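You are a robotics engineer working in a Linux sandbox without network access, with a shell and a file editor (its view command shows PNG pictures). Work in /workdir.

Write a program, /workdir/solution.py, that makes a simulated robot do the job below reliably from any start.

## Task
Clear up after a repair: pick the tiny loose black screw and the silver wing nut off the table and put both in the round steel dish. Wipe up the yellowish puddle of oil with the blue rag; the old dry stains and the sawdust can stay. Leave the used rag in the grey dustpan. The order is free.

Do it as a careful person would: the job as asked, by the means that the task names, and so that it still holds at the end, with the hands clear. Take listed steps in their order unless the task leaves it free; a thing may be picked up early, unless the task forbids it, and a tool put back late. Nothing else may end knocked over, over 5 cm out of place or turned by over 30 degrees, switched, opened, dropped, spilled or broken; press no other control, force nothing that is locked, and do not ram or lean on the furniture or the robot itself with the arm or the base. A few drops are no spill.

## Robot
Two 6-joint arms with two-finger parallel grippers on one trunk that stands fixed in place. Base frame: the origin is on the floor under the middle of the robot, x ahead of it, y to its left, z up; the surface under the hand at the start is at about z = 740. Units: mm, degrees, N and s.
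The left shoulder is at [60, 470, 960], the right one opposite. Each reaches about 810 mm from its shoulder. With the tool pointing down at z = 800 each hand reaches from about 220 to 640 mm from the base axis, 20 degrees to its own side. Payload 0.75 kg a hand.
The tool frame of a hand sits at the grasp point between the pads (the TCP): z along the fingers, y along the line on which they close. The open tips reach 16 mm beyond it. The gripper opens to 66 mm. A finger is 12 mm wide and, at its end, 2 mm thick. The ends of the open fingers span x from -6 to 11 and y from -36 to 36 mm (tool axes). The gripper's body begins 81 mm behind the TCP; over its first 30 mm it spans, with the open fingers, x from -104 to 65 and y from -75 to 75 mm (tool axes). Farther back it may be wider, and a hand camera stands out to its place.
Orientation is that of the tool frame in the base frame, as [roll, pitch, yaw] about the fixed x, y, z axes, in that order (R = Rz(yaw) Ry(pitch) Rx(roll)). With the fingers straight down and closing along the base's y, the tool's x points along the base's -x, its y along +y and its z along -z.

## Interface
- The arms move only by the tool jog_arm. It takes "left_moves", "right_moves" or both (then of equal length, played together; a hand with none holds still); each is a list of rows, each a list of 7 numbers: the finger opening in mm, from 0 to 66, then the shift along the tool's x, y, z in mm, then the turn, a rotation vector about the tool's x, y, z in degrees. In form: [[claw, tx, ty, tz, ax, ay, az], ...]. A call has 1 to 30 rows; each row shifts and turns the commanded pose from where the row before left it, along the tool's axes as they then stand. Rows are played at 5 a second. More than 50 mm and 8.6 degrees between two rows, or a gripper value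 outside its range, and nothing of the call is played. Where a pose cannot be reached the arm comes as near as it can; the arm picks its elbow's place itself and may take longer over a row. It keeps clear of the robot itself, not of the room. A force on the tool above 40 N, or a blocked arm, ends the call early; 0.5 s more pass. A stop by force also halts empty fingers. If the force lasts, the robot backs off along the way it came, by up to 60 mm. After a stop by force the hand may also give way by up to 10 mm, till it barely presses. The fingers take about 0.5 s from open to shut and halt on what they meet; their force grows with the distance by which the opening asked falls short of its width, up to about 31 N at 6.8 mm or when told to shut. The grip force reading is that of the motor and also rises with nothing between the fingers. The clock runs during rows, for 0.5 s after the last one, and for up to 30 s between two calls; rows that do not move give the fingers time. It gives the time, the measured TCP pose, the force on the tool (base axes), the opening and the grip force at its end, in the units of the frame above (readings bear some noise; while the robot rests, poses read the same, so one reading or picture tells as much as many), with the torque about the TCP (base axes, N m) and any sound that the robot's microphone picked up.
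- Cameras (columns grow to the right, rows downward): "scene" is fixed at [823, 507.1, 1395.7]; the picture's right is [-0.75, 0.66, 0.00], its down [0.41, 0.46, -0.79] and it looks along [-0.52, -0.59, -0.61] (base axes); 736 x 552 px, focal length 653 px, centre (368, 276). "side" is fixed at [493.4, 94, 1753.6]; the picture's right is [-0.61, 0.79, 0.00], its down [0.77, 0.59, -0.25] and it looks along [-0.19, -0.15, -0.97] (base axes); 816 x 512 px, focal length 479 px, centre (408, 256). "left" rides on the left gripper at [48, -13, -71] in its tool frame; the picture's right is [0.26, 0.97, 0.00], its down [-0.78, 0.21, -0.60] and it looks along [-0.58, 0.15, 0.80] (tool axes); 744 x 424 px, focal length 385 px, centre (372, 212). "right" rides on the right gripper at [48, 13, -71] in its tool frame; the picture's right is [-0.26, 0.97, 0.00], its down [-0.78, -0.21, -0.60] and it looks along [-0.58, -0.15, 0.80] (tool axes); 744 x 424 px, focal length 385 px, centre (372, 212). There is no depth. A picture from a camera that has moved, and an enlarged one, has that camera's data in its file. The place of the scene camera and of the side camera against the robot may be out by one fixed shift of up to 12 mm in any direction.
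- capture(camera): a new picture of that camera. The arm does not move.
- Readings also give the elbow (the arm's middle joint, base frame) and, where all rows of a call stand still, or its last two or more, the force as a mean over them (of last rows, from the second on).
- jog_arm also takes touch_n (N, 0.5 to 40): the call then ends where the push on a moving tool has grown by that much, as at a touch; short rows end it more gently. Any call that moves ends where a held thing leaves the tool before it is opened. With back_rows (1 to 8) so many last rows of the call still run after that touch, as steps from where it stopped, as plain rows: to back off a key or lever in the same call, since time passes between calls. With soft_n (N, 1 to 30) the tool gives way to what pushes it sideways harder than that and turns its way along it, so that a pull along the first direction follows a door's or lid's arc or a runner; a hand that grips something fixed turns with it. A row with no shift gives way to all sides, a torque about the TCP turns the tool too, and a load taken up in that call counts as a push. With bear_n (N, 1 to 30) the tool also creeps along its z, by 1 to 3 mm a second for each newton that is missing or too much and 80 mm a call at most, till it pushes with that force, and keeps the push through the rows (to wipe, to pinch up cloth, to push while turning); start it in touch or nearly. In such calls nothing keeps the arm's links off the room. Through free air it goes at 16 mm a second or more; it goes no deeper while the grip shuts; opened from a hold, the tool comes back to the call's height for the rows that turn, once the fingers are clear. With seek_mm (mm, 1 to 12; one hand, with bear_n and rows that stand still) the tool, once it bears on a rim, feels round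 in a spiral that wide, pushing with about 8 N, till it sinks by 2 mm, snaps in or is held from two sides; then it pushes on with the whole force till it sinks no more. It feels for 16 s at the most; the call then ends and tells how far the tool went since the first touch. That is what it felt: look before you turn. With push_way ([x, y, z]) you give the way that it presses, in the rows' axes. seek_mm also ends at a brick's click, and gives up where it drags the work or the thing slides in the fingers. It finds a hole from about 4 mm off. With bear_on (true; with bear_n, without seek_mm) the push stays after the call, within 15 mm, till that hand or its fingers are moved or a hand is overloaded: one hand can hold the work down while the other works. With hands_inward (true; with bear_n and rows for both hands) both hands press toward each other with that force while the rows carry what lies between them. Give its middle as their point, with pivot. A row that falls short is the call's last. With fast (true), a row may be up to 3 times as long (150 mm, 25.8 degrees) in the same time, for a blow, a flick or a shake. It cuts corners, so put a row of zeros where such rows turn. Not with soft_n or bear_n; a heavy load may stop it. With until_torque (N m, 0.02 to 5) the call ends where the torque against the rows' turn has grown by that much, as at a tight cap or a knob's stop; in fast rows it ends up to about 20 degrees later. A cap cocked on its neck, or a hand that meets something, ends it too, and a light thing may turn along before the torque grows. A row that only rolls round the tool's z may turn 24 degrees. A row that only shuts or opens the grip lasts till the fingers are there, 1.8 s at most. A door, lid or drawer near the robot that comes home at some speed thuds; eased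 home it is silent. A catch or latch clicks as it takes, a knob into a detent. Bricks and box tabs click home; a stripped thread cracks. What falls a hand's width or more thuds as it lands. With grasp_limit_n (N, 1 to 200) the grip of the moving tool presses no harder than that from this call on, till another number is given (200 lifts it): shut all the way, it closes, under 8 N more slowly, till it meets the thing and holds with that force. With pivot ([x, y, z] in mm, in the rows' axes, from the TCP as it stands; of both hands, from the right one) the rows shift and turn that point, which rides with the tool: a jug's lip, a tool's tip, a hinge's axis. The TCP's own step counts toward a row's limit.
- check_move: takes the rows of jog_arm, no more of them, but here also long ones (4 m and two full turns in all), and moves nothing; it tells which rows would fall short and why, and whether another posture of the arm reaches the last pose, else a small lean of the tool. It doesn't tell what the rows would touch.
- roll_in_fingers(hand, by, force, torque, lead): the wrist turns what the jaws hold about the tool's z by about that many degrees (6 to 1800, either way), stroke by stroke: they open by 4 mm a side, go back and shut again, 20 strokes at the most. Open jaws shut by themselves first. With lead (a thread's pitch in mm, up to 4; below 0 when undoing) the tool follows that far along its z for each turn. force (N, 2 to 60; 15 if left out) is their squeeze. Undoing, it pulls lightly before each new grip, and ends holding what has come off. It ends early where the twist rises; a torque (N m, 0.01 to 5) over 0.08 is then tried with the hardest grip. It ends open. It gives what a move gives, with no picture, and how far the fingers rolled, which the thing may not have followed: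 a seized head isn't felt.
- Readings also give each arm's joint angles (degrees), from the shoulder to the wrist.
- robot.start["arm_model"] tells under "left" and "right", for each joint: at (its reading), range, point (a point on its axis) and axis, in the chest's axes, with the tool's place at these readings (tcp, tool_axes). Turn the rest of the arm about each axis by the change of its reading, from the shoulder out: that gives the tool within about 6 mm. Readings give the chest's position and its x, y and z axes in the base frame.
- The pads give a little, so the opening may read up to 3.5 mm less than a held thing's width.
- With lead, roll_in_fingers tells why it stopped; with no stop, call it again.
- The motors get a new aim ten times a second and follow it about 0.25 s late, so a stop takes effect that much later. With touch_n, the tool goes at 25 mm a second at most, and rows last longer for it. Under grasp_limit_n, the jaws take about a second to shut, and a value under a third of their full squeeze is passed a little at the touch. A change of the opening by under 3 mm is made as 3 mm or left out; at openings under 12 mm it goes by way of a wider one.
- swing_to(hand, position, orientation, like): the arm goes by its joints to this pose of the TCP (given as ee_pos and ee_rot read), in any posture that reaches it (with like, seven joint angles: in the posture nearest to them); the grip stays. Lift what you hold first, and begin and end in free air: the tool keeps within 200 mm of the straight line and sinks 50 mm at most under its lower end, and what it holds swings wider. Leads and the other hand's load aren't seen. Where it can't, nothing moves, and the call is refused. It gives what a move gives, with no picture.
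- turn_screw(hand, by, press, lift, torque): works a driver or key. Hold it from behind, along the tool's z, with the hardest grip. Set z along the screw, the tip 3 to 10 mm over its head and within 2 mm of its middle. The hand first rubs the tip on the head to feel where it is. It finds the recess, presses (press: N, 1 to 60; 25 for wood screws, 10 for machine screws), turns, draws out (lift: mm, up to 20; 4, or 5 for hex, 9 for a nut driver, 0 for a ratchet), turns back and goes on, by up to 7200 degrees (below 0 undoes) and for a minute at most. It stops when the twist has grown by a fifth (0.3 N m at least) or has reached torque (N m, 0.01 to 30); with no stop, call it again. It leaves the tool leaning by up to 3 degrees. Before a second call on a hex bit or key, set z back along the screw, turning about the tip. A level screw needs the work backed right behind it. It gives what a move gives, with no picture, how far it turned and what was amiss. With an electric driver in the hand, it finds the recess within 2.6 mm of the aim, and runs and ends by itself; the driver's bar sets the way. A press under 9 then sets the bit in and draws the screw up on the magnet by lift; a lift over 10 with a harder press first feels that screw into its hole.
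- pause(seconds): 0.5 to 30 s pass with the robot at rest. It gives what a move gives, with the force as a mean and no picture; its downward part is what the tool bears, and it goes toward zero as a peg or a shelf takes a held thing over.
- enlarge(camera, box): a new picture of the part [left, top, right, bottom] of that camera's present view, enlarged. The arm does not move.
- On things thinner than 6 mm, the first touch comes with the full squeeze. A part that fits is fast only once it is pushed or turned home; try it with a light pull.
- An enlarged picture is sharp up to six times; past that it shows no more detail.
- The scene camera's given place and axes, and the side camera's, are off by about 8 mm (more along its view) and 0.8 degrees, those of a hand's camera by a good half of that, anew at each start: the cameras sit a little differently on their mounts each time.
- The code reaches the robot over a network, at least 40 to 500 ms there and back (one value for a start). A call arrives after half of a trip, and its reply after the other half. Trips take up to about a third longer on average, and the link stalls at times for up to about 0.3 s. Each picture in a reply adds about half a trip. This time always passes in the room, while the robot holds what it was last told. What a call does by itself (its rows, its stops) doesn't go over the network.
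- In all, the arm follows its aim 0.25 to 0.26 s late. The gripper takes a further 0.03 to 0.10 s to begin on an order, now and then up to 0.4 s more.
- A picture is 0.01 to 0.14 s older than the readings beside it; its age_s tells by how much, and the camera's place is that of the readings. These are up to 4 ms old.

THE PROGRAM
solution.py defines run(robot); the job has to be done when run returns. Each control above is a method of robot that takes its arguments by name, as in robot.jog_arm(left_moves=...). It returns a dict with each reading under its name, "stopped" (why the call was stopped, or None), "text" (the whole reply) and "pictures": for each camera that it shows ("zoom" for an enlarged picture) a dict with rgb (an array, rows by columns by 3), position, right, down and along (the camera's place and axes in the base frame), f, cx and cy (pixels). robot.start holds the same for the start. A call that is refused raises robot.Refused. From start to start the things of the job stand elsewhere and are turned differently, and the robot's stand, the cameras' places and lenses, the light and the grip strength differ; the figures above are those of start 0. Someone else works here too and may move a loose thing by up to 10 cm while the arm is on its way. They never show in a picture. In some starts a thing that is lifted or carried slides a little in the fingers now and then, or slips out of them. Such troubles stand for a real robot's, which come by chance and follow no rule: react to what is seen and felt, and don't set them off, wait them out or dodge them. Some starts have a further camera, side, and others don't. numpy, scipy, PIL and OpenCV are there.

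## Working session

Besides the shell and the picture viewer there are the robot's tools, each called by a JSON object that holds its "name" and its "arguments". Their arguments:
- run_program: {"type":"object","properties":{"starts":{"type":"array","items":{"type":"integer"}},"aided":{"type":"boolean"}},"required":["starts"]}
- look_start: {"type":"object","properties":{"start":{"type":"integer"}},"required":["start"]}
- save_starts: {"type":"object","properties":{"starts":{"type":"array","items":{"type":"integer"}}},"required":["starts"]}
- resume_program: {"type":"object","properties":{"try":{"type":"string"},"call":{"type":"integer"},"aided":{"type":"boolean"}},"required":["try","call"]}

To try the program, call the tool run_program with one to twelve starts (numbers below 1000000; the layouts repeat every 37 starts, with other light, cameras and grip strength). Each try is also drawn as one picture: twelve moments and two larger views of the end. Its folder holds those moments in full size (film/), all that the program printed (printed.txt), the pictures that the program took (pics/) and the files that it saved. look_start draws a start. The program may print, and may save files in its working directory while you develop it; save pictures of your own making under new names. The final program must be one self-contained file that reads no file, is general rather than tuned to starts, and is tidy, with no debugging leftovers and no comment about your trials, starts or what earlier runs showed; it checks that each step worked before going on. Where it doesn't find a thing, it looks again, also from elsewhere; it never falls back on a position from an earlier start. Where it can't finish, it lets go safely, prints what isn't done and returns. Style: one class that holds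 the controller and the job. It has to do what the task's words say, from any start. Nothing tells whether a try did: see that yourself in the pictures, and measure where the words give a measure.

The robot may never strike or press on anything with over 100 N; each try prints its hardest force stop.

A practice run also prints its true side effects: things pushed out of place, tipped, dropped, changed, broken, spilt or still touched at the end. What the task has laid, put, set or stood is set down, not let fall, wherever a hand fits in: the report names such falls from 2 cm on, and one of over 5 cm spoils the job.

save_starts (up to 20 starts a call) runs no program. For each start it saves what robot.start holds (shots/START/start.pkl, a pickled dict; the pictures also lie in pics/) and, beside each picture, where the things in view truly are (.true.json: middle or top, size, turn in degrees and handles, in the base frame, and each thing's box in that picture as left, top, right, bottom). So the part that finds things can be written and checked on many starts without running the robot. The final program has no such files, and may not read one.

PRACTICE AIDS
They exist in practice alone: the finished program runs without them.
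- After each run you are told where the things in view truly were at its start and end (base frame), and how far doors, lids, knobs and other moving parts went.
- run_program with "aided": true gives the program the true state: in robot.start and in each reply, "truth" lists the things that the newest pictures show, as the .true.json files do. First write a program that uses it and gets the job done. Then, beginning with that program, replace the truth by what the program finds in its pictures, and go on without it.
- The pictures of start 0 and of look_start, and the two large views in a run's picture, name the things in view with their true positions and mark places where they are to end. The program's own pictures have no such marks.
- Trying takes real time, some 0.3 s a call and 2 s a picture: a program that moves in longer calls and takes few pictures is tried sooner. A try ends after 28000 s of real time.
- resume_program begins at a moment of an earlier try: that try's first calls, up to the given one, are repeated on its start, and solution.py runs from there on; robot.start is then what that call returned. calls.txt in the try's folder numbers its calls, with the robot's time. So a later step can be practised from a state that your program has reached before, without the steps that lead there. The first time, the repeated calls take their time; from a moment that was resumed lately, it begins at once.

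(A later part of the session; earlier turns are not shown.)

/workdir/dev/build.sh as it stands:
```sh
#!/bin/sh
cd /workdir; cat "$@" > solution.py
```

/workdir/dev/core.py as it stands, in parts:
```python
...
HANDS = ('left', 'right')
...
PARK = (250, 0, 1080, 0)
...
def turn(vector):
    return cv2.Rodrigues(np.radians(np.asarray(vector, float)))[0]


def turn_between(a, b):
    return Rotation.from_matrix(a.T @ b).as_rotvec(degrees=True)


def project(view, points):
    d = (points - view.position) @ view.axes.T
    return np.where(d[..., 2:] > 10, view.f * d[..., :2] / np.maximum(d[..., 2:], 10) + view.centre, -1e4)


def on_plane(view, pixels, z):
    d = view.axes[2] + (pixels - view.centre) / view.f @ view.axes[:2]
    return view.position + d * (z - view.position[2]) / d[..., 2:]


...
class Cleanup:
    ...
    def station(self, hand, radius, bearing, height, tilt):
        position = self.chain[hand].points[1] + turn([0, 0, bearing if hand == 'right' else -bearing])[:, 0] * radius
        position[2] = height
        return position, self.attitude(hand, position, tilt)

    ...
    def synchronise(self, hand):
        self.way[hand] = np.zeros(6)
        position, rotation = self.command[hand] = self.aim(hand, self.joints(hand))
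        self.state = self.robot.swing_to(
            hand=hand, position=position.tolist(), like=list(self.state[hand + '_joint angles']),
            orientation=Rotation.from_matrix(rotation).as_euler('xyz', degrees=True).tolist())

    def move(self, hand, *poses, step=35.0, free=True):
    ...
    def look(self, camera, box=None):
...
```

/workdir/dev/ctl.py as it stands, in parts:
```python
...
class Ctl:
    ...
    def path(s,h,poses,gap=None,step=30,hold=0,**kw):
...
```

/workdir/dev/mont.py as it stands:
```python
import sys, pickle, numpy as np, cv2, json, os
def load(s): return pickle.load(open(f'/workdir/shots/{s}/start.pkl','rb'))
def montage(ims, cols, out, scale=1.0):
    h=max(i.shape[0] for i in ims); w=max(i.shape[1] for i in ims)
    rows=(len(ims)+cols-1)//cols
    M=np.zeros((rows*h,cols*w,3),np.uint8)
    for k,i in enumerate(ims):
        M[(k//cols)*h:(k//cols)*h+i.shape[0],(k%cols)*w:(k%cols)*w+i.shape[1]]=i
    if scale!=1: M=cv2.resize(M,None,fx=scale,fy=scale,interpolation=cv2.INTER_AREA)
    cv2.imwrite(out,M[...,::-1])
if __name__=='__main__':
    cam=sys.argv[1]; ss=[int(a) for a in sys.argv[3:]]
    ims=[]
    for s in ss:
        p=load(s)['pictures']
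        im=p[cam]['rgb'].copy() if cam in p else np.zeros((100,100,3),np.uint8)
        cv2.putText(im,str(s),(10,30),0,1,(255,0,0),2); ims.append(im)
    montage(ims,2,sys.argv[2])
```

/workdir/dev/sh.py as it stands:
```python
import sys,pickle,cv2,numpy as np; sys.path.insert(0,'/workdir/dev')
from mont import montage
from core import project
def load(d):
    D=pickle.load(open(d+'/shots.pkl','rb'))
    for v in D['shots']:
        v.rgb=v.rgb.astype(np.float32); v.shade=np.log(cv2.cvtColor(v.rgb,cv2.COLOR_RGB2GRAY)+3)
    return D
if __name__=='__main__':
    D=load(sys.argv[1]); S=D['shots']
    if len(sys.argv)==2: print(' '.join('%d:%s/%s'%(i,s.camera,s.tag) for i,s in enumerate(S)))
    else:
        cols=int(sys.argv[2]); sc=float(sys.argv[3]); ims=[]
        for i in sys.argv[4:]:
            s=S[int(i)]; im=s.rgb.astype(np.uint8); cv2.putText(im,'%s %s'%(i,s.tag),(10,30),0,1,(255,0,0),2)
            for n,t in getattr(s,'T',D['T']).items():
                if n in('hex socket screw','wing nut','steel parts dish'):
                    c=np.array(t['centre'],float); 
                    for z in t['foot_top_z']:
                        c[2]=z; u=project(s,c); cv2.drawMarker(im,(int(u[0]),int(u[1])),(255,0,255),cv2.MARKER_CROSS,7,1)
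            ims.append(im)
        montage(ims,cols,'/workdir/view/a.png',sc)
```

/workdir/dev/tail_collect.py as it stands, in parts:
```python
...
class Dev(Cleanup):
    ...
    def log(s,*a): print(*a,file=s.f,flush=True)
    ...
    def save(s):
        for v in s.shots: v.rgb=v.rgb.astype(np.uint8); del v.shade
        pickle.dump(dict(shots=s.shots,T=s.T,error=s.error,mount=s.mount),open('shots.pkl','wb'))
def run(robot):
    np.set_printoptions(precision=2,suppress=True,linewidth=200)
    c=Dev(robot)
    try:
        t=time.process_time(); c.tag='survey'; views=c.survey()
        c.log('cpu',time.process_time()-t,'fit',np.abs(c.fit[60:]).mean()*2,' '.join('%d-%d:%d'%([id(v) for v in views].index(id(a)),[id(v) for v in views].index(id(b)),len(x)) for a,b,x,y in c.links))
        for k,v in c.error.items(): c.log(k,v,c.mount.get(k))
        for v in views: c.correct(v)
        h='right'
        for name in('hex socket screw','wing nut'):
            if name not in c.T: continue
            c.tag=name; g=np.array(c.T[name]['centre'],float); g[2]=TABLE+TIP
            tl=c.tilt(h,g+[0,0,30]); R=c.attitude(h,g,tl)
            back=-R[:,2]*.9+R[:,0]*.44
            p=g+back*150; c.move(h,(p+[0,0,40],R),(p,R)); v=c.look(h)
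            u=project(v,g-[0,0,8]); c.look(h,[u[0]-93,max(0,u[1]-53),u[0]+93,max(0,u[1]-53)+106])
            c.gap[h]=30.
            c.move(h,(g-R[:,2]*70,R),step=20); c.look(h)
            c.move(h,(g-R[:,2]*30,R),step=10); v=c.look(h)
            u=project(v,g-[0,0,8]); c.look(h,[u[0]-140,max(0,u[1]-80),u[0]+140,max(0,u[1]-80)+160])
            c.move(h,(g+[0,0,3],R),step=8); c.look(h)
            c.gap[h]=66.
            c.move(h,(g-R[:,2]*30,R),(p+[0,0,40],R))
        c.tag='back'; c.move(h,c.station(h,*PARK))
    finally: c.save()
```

View /workdir/view/a.png

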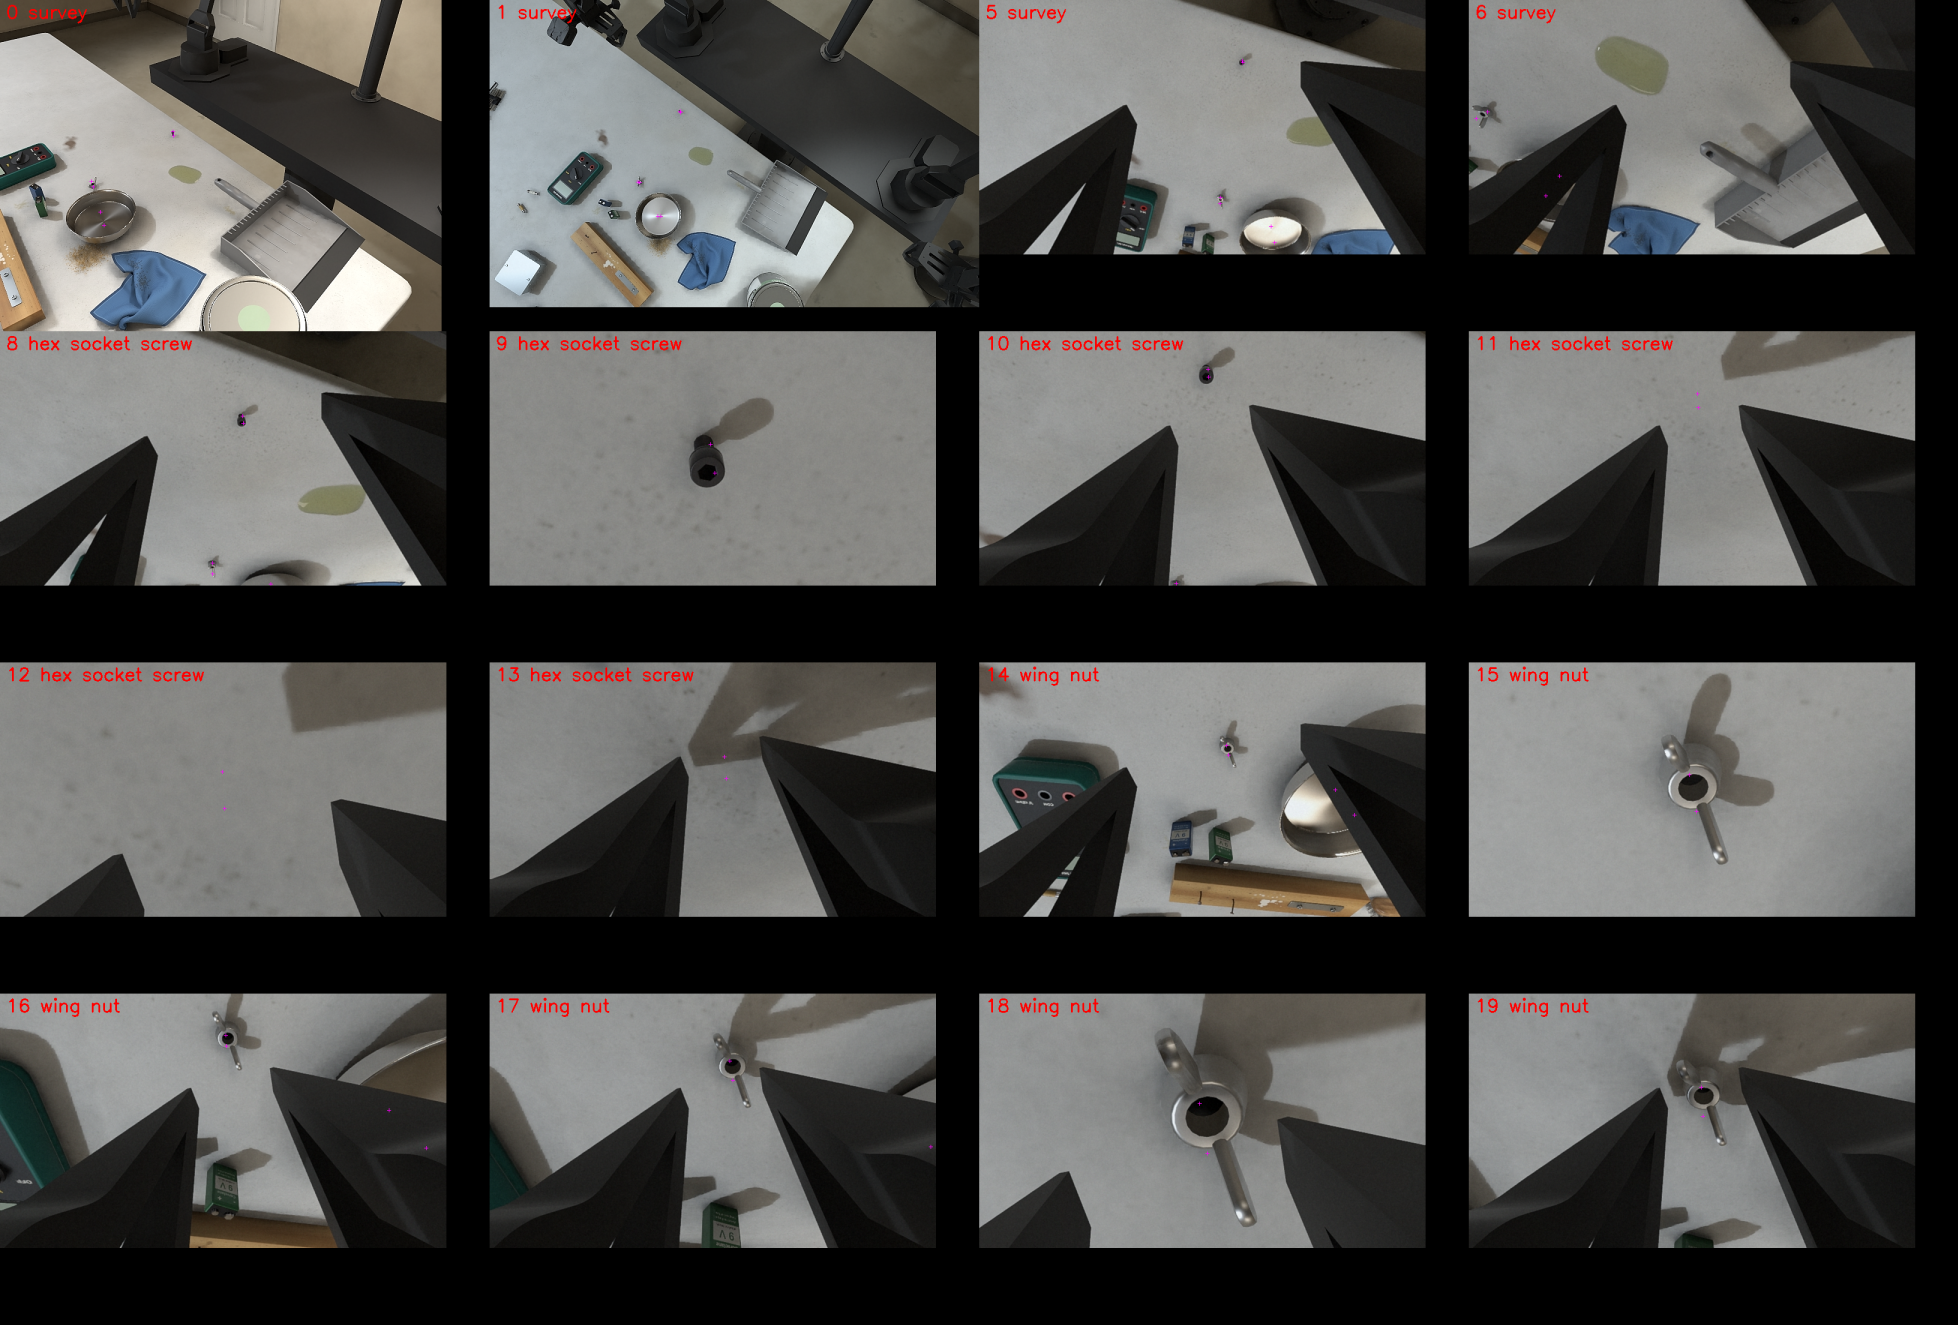

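```bash
cd /workdir; python - <<'E'
import re
s=open('dev/tail_collect.py').read()
open('dev/devcls.py','w').write(s[:s.index('def run(robot)')])
E
cat > dev/t_plank.py <<'E'
def run(robot):
    np.set_printoptions(precision=2,suppress=True,linewidth=200)
    c=Dev(robot); h='right'
    try:
        for k in HANDS: c.synchronise(k)
        c.move('left',c.station('left',*PARK))
        p0=np.array([400,-330,800.]); R0=np.diag([-1.,1,-1]); c.move(h,(p0+[0,0,150],R0),(p0,R0))
        for cam in c.fixed:
            v=c.look(cam); u=project(v,p0+[0,0,80]); k=v.f*170/np.linalg.norm(p0-v.position); c.look(cam,[max(0,u[0]-k),max(0,u[1]-k*.75),u[0]+k,u[1]+k*.75])
        v=c.look('left')
        def check(p,R):
            p1,r1=c.command[h]; mid=np.array([400,p[1],p[2]])
            rows=[[30,*((mid-p1)@r1),*turn_between(r1,R)],[30,*((p-mid)@R),0,0,0]]
            return robot.check_move(right_moves=np.array(rows,float).tolist())['text']
        good=check(np.array([390,-330,756.]),R0); c.log(good)
        c.log(check(np.array([200,-330,756.]),R0))
        for y,z,tilt,yaw in[(-330,756,0,0),(-200,756,0,0),(-330,800,0,0),(-330,860,0,0),(-330,756,0,45),(-330,756,0,90),(-330,756,0,-90),(-330,756,0,135),(-330,756,-15,0),(-330,756,-15,45),(-330,756,-15,90),(-330,756,-30,0),(-330,756,-30,90),(-200,756,-30,90)]:
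            R=turn([0,-tilt,0])@turn([0,0,yaw])@R0; lo,hi=150,330
            for i in range(6):
                m=(lo+hi)/2; t=check(np.array([m,y,z],float),R)
                if t[:40]==good[:40]: hi=m
                else: lo=m; last=t
            c.log(y,z,tilt,yaw,'min x',hi,last[:150])
    finally: c.save()
E
dev/build.sh dev/core.py dev/devcls.py dev/t_plank.py
```

```text
(no output)
```

{"name": "run_program", "arguments": {"starts": [2], "aided": true}}

```text
start 2: the program ran to its end; ended at 33 s after 95 calls; force stops 0; side effects: none; picture: runs/010_start2/film.png
truly, at the start (base frame, mm): hex socket screw middle [282.0, -156.0, 748.0], turned -123.0 degrees; steel parts dish middle [507.0, 18.0, 761.0], turned 18.0 degrees; wing nut middle [371.0, -86.0, 750.0], turned 90.0 degrees; shop rag middle [597.0, 237.0, 751.0], its own corners [[625.0, 264.0, 741.0], [697.0, 204.0, 741.0], [606.0, 129.0, 765.0], [479.0, 280.0, 741.0]], 54% lying open; dustpan top [330.0, 340.0, 745.0], turned 90.0 degrees; lid middle [550.0, 470.0, 899.0], turned -90.0 degrees; paint tin middle [550.0, 470.0, 818.0], turned -90.0 degrees; dustpan middle [330.0, 302.0, 772.0], turned 90.0 degrees; degreaser bottle middle [730.0, 500.0, 875.0], turned 160.0 degrees; wire brush middle [822.0, 331.0, 754.0], turned -94.0 degrees
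truly, at the end (base frame, mm): hex socket screw middle [282.0, -156.0, 748.0], turned -123.0 degrees; steel parts dish middle [507.0, 18.0, 761.0], turned 18.0 degrees; wing nut middle [371.0, -86.0, 750.0], turned 90.0 degrees; shop rag middle [597.0, 237.0, 751.0], its own corners [[625.0, 264.0, 741.0], [697.0, 204.0, 741.0], [606.0, 129.0, 765.0], [479.0, 280.0, 741.0]], 54% lying open; dustpan top [330.0, 340.0, 745.0], turned 90.0 degrees; multimeter dial middle [636.0, -290.0, 779.0], turned to -60.0 degrees (shut -60.0, open 60.0); multimeter middle [650.0, -290.0, 757.0], turned -90.0 degrees; lid middle [550.0, 470.0, 899.0], turned -90.0 degrees; nine-volt battery middle [650.0, -150.0, 764.0], turned -76.0 degrees; nine-volt battery middle [660.0, -100.0, 764.0], turned -111.0 degrees; dustpan middle [330.0, 302.0, 772.0], turned 90.0 degrees; paint tin middle [550.0, 470.0, 818.0], turned -90.0 degrees
truly, parts that move: multimeter dial turns from -60 (shut) to 60 (open) degrees: -60 at the start, -60 to -60 on the way, -60 at the end
```

```bash
cd /workdir; cat runs/010_start2/log.txt | cut -c1-600; python dev/sh.py runs/010_start2 2 1 0 1 2 3
```

```text
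  4.1  left -> [ 309.9  470.  1080. ] err [ 1.  -1.1  0.8] [ 0.  -0.3  0.2] F [10.1, -2.0, 5.4] 
  7.7  right -> [ 400. -330.  800.] err [ 0.2 -1.1  0. ] [-0.1 -0.1 -0.1] F [2.3, 2.0, 5.2] 
every row is in reach
right hand would fall short: row 2 (row 2: the arm would meet the robot's body; short by 42.0 mm and 0.0 degrees; no clear posture reaches the last pose from here; it does with the tool turned by [0.0, 15.0, 0.0] degrees about the base axes)
-330 756 0 0 min x 240.0 right hand would fall short: row 2 (row 2: the arm would meet the robot's body; short by 4.0 mm and 0.0 degrees; no clear posture reaches the last pos
-200 756 0 0 min x 240.0 right hand would fall short: row 2 (row 2: the arm would meet the robot's body; short by 4.0 mm and 0.0 degrees; no clear posture reaches the last pos
-330 800 0 0 min x 197.8125 right hand would fall short: row 2 (row 2: the arm would meet the robot's body; short by 4.0 mm and 0.0 degrees; no clear posture reaches the last pos
-330 860 0 0 min x 152.8125 right hand would fall short: row 2 (row 2: the arm would meet the robot's body; short by 4.0 mm and 0.0 degrees; no clear posture reaches the last pos
-330 756 0 45 min x 240.0 right hand would fall short: row 2 (row 2: the arm would meet the robot's body; short by 5.0 mm and 0.0 degrees; no clear posture reaches the last pos
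-330 756 0 90 min x 254.0625 right hand would fall short: row 2 (row 2: the arm would meet the robot's body; short by 5.0 mm and 0.0 degrees; no clear posture reaches the last pos
-330 756 0 -90 min x 254.0625 right hand would fall short: row 2 (row 2: the arm would meet the robot's body; short by 5.0 mm and 0.0 degrees; no clear posture reaches the last pos
-330 756 0 135 min x 242.8125 right hand would fall short: row 2 (row 2: the arm would meet the robot's body; short by 4.0 mm and 0.0 degrees; no clear posture reaches the last pos
-330 756 -15 0 min x 189.375 right hand would fall short: row 2 (row 2: the arm would meet the robot's body; short by 5.0 mm and 0.0 degrees; no clear posture reaches the last pos
-330 756 -15 45 min x 223.125 right hand would fall short: row 2 (row 2: the arm would meet the robot's body; short by 6.0 mm and 0.0 degrees; no clear posture reaches the last pos
-330 756 -15 90 min x 223.125 right hand would fall short: row 2 (row 2: the arm would meet the robot's body; short by 4.0 mm and 0.0 degrees; no clear posture reaches the last pos
-330 756 -30 0 min x 183.75 right hand would fall short: row 2 (row 2: the arm would meet the robot's body; short by 4.0 mm and 0.0 degrees; no clear posture reaches the last pos
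-330 756 -30 90 min x 214.6875 right hand would fall short: row 2 (row 2: the arm would meet the robot's body; short by 4.0 mm and 0.0 degrees; no clear posture reaches the last pos
-200 756 -30 90 min x 214.6875 right hand would fall short: row 2 (row 2: the arm would meet the robot's body; short by 4.0 mm and 0.0 degrees; no clear posture reaches the last pos
```

View /workdir/view/a.png

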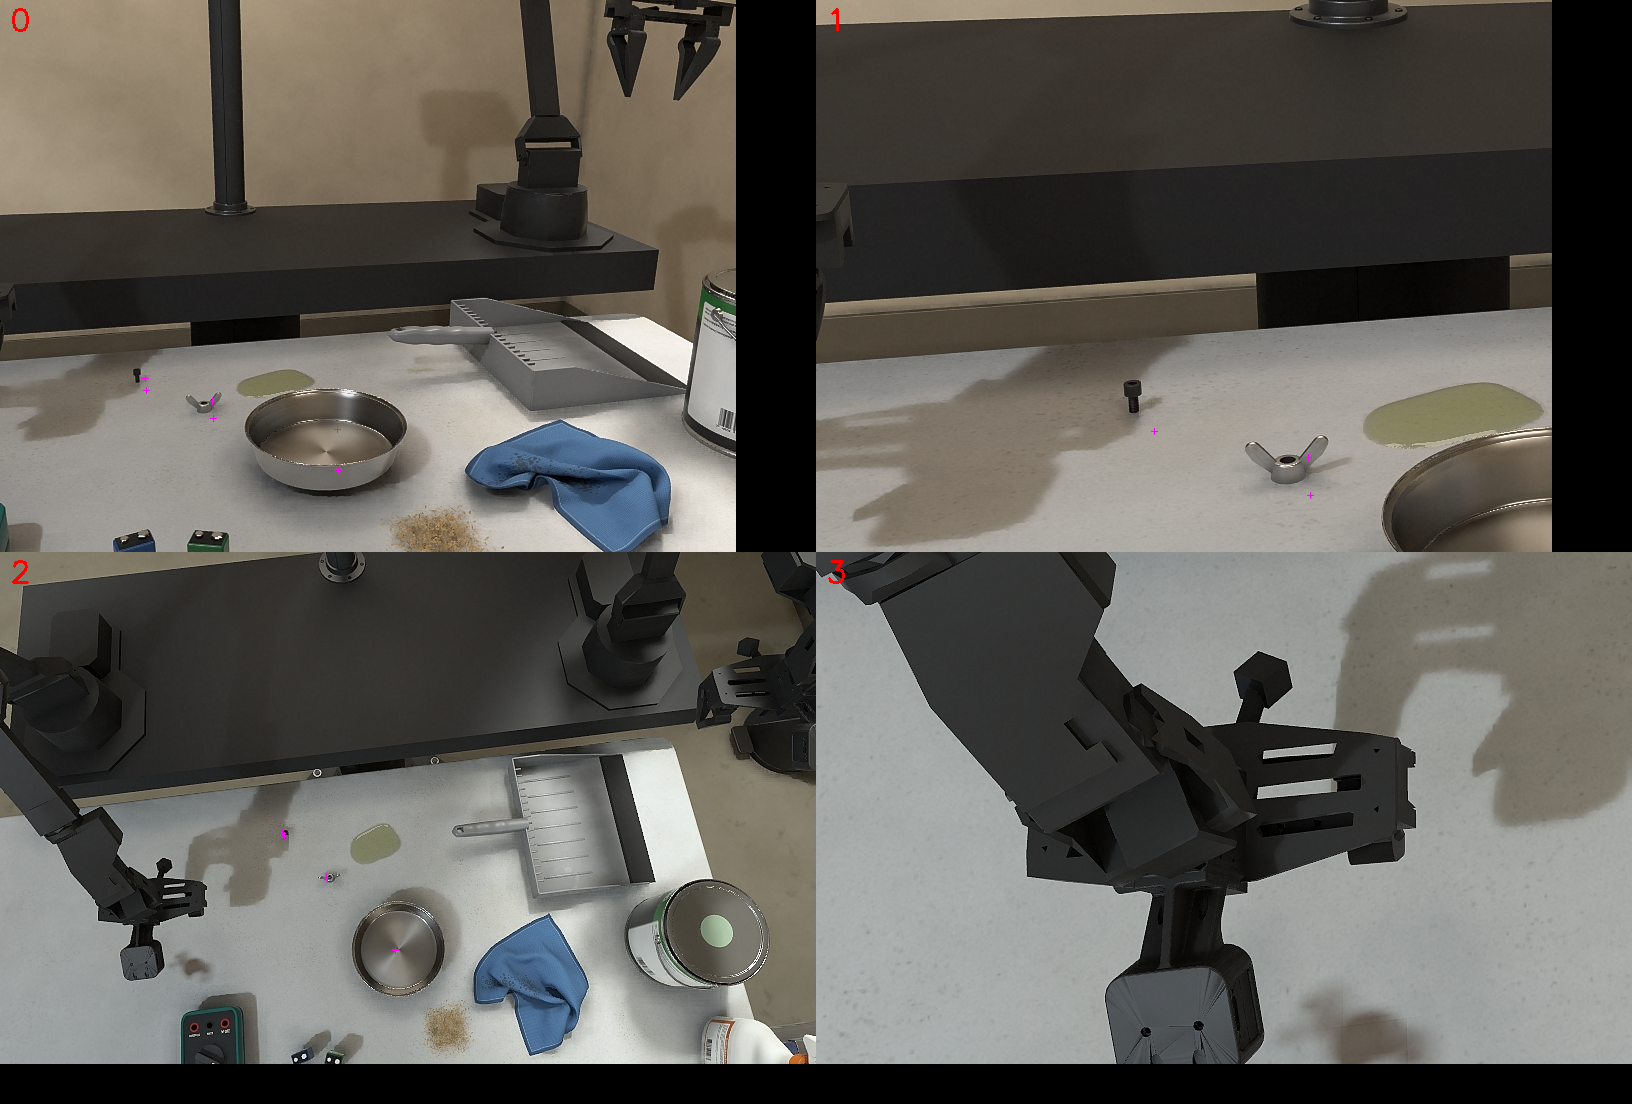

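```bash
cd /workdir; cat > dev/m1.py <<'E'
import sys; sys.path.insert(0,'/workdir/dev')
from sh import *
from core import *
D=load('runs/009_start29'); S=D['shots']; T=D['T']
t=T['dustpan_top']; c=np.array([*t['top'][:2],740.]); R=turn([0,0,t['yaw']])
pieces=[[(88,-120,2),(133,-122,0),(133,122,0),(88,120,2)],
        [(-88,-108,62),(-88,108,62),(-80,104,2),(-80,-104,2)],
        [(-88,-108,62),(20,-116,36),(133,-122,3),(-80,-104,2)],[(-88,108,62),(20,116,36),(133,122,3),(-80,104,2)],
        [(-88,-12,50),(-209,-12,60),(-209,12,60),(-88,12,50)]]
ims=[]
for i in(0,1,2,3,6):
    v=S[i]; u=project(v,c+[0,-30,20]); k=v.f*210/np.linalg.norm(c-v.position); sc=330/k
    M=np.array([[sc,0,330-sc*(u[0]-.5)],[0,sc,300-sc*(u[1]-.5)]]); im=cv2.warpAffine(v.rgb.astype(np.uint8),M,(660,600),flags=cv2.INTER_CUBIC)
    for p in pieces:
        q=(project(v,c+np.array(p)@R.T)-.5)@M[:,:2].T+M[:,2]; cv2.polylines(im,[(q*16).astype(np.int32)],True,(255,0,0),1,cv2.LINE_AA,4)
    ims.append(im)
montage(ims,3,'view/a.png')
E
python dev/m1.py
```

```text
(no output)
```

View /workdir/view/a.png

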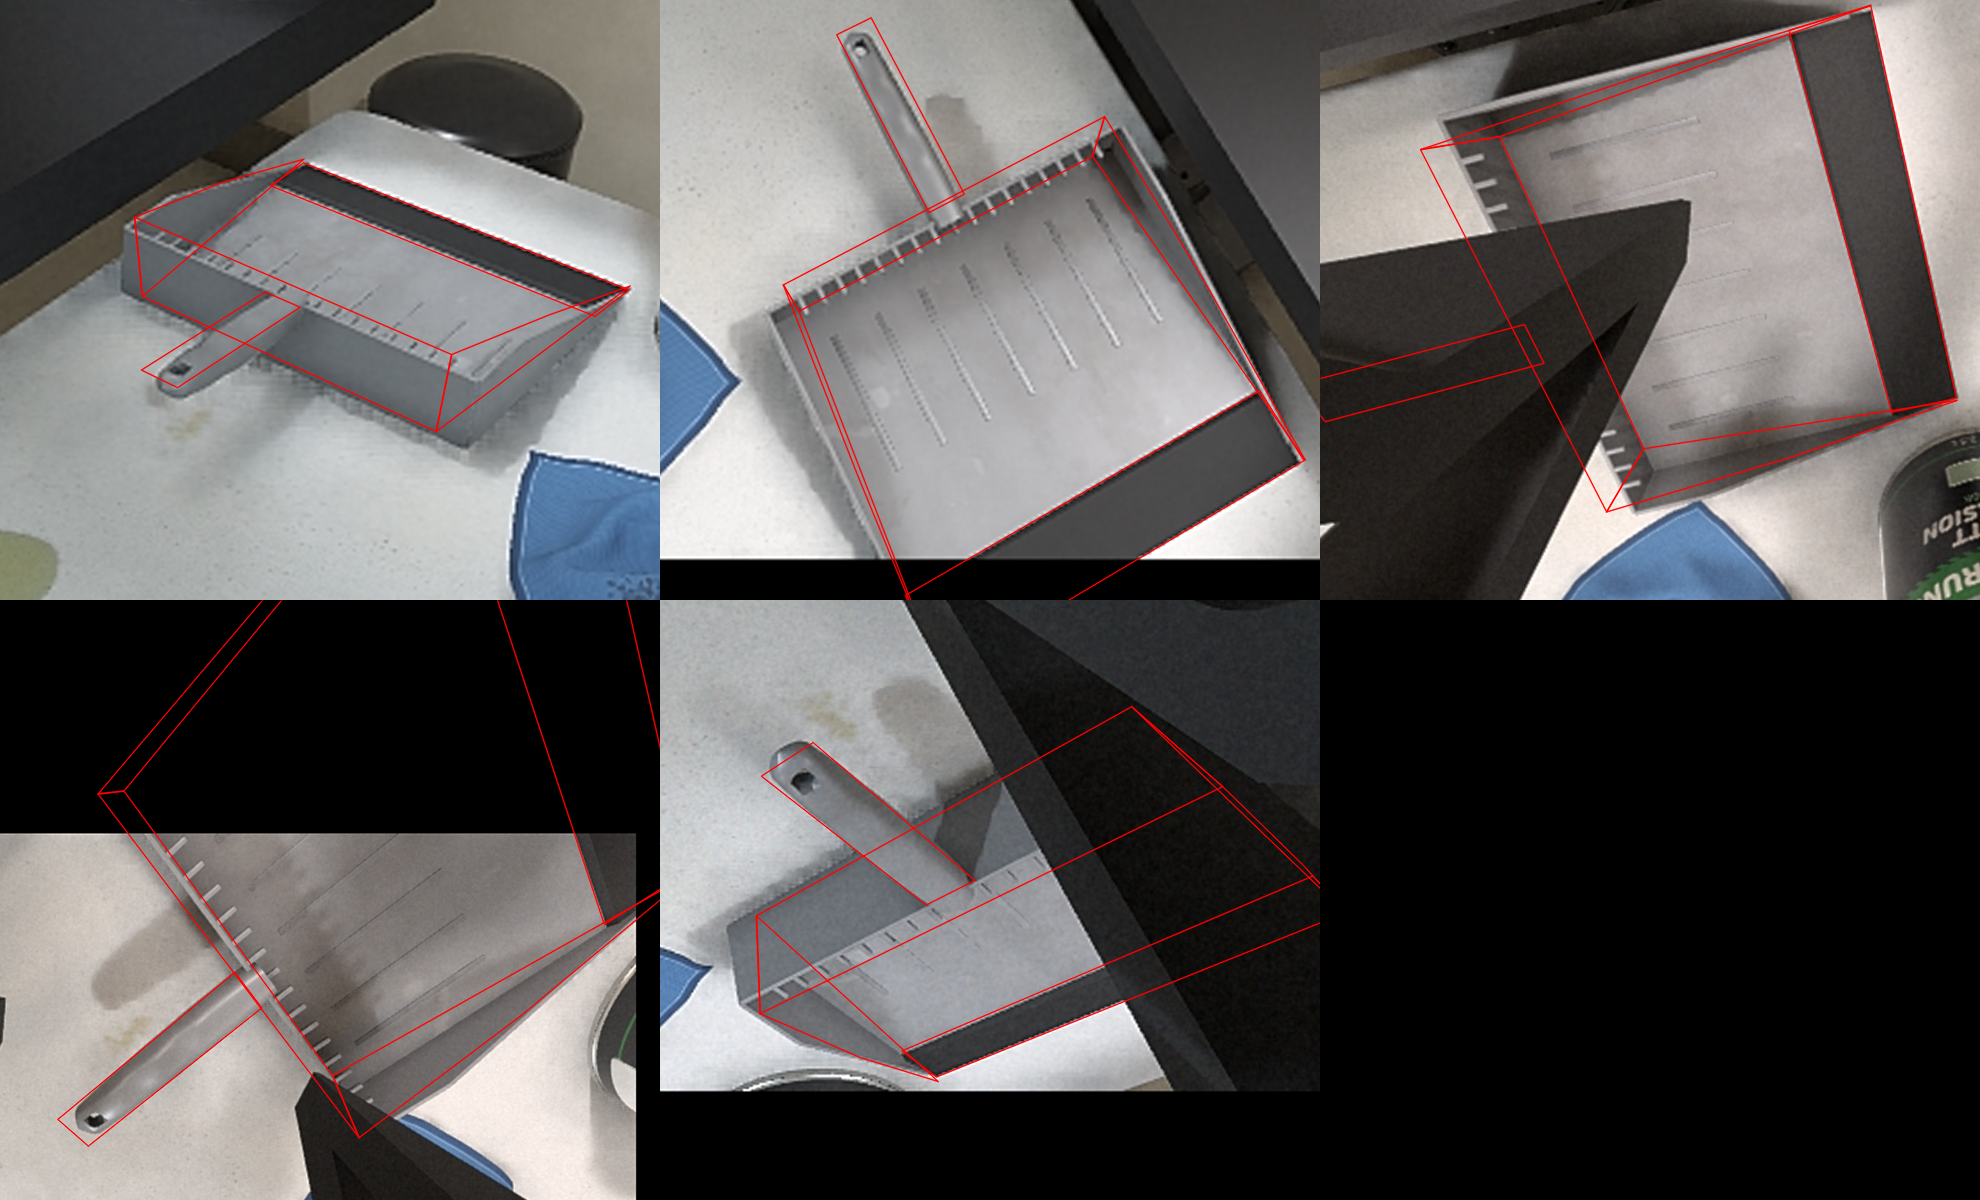

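```bash
cd /workdir; cat > dev/m2.py <<'E'
import sys; sys.path.insert(0,'/workdir/dev')
from sh import *
from core import *
def ring(r,z,n=24):
    a=np.linspace(0,2*np.pi,n,endpoint=False); return np.c_[r*np.cos(a),r*np.sin(a),np.full(n,z)]
def wing(s):
    a=ring(1,0,16); e=np.c_[a[:,0]*9.3,a[:,2],a[:,1]*3.7]@turn([0,-47,0]).T+[11.6,0,11.6]
    return np.r_[e+[0,1.1,0],e-[0,1.1,0]]*[s,1,1]
P={'dustpan_top':[[(88,-120,2),(133,-121,0),(133,121,0),(88,120,2)],[(-85,-122,51),(-85,122,51),(-85,122,0),(-85,-122,0)],
   *[[(-85,s,51),(-20,s,42),(133,s,3),(-85,s,0)] for s in(-122,122)],[(-85,-12,40),(-206,-12,55),(-206,12,55),(-85,12,40)]],
 'steel parts dish':[ring(74,41),np.r_[ring(74,41),ring(61,0)]],
 'wing nut':[np.r_[ring(6,0),ring(4.8,7)],ring(4.8,7),ring(3,7),wing(1),wing(-1)],
 'hex socket screw':[np.r_[ring(4.25,10),ring(4.25,15)],np.r_[ring(2.5,0),ring(2.5,10)]]}
ims=[]
for run,name,idx,half in[('009_start29','dustpan_top',(0,2,6),200),('009_start29','steel parts dish',(0,14),90),('009_start0','steel parts dish',(0,),90),('009_start29','wing nut',(15,),26),('009_start0','wing nut',(15,18),26),('010_start2','wing nut',(1,),26),('010_start2','hex socket screw',(1,),15),('009_start0','hex socket screw',(9,),15)]:
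    D=load('runs/'+run); S=D['shots']; t=D['T'][name]
    c=np.array([*t.get('top',t.get('centre'))[:2],740.]); R=turn([0,0,t['yaw']])
    for i in idx:
        v=S[i]; 
        if run=='010_start2': c=on_plane(v,np.array([473,475.]) if name=='wing nut' else np.array([318,411.]),740)
        u=project(v,c+[0,0,8]); k=v.f*half/np.linalg.norm(c-v.position); sc=240/k
        M=np.array([[sc,0,240-sc*(u[0]-.5)],[0,sc,200-sc*(u[1]-.5)]]); im=cv2.warpAffine(v.rgb.astype(np.uint8),M,(480,400),flags=cv2.INTER_CUBIC)
        for p in P[name]:
            q=(project(v,c+np.array(p)@R.T)-.5)@M[:,:2].T+M[:,2]; cv2.polylines(im,[cv2.convexHull((q*16).astype(np.int32))],True,(255,0,0),1,cv2.LINE_AA,4)
        ims.append(im)
montage(ims,4,'view/a.png')
E
python dev/m2.py
```

```text
(no output)
```

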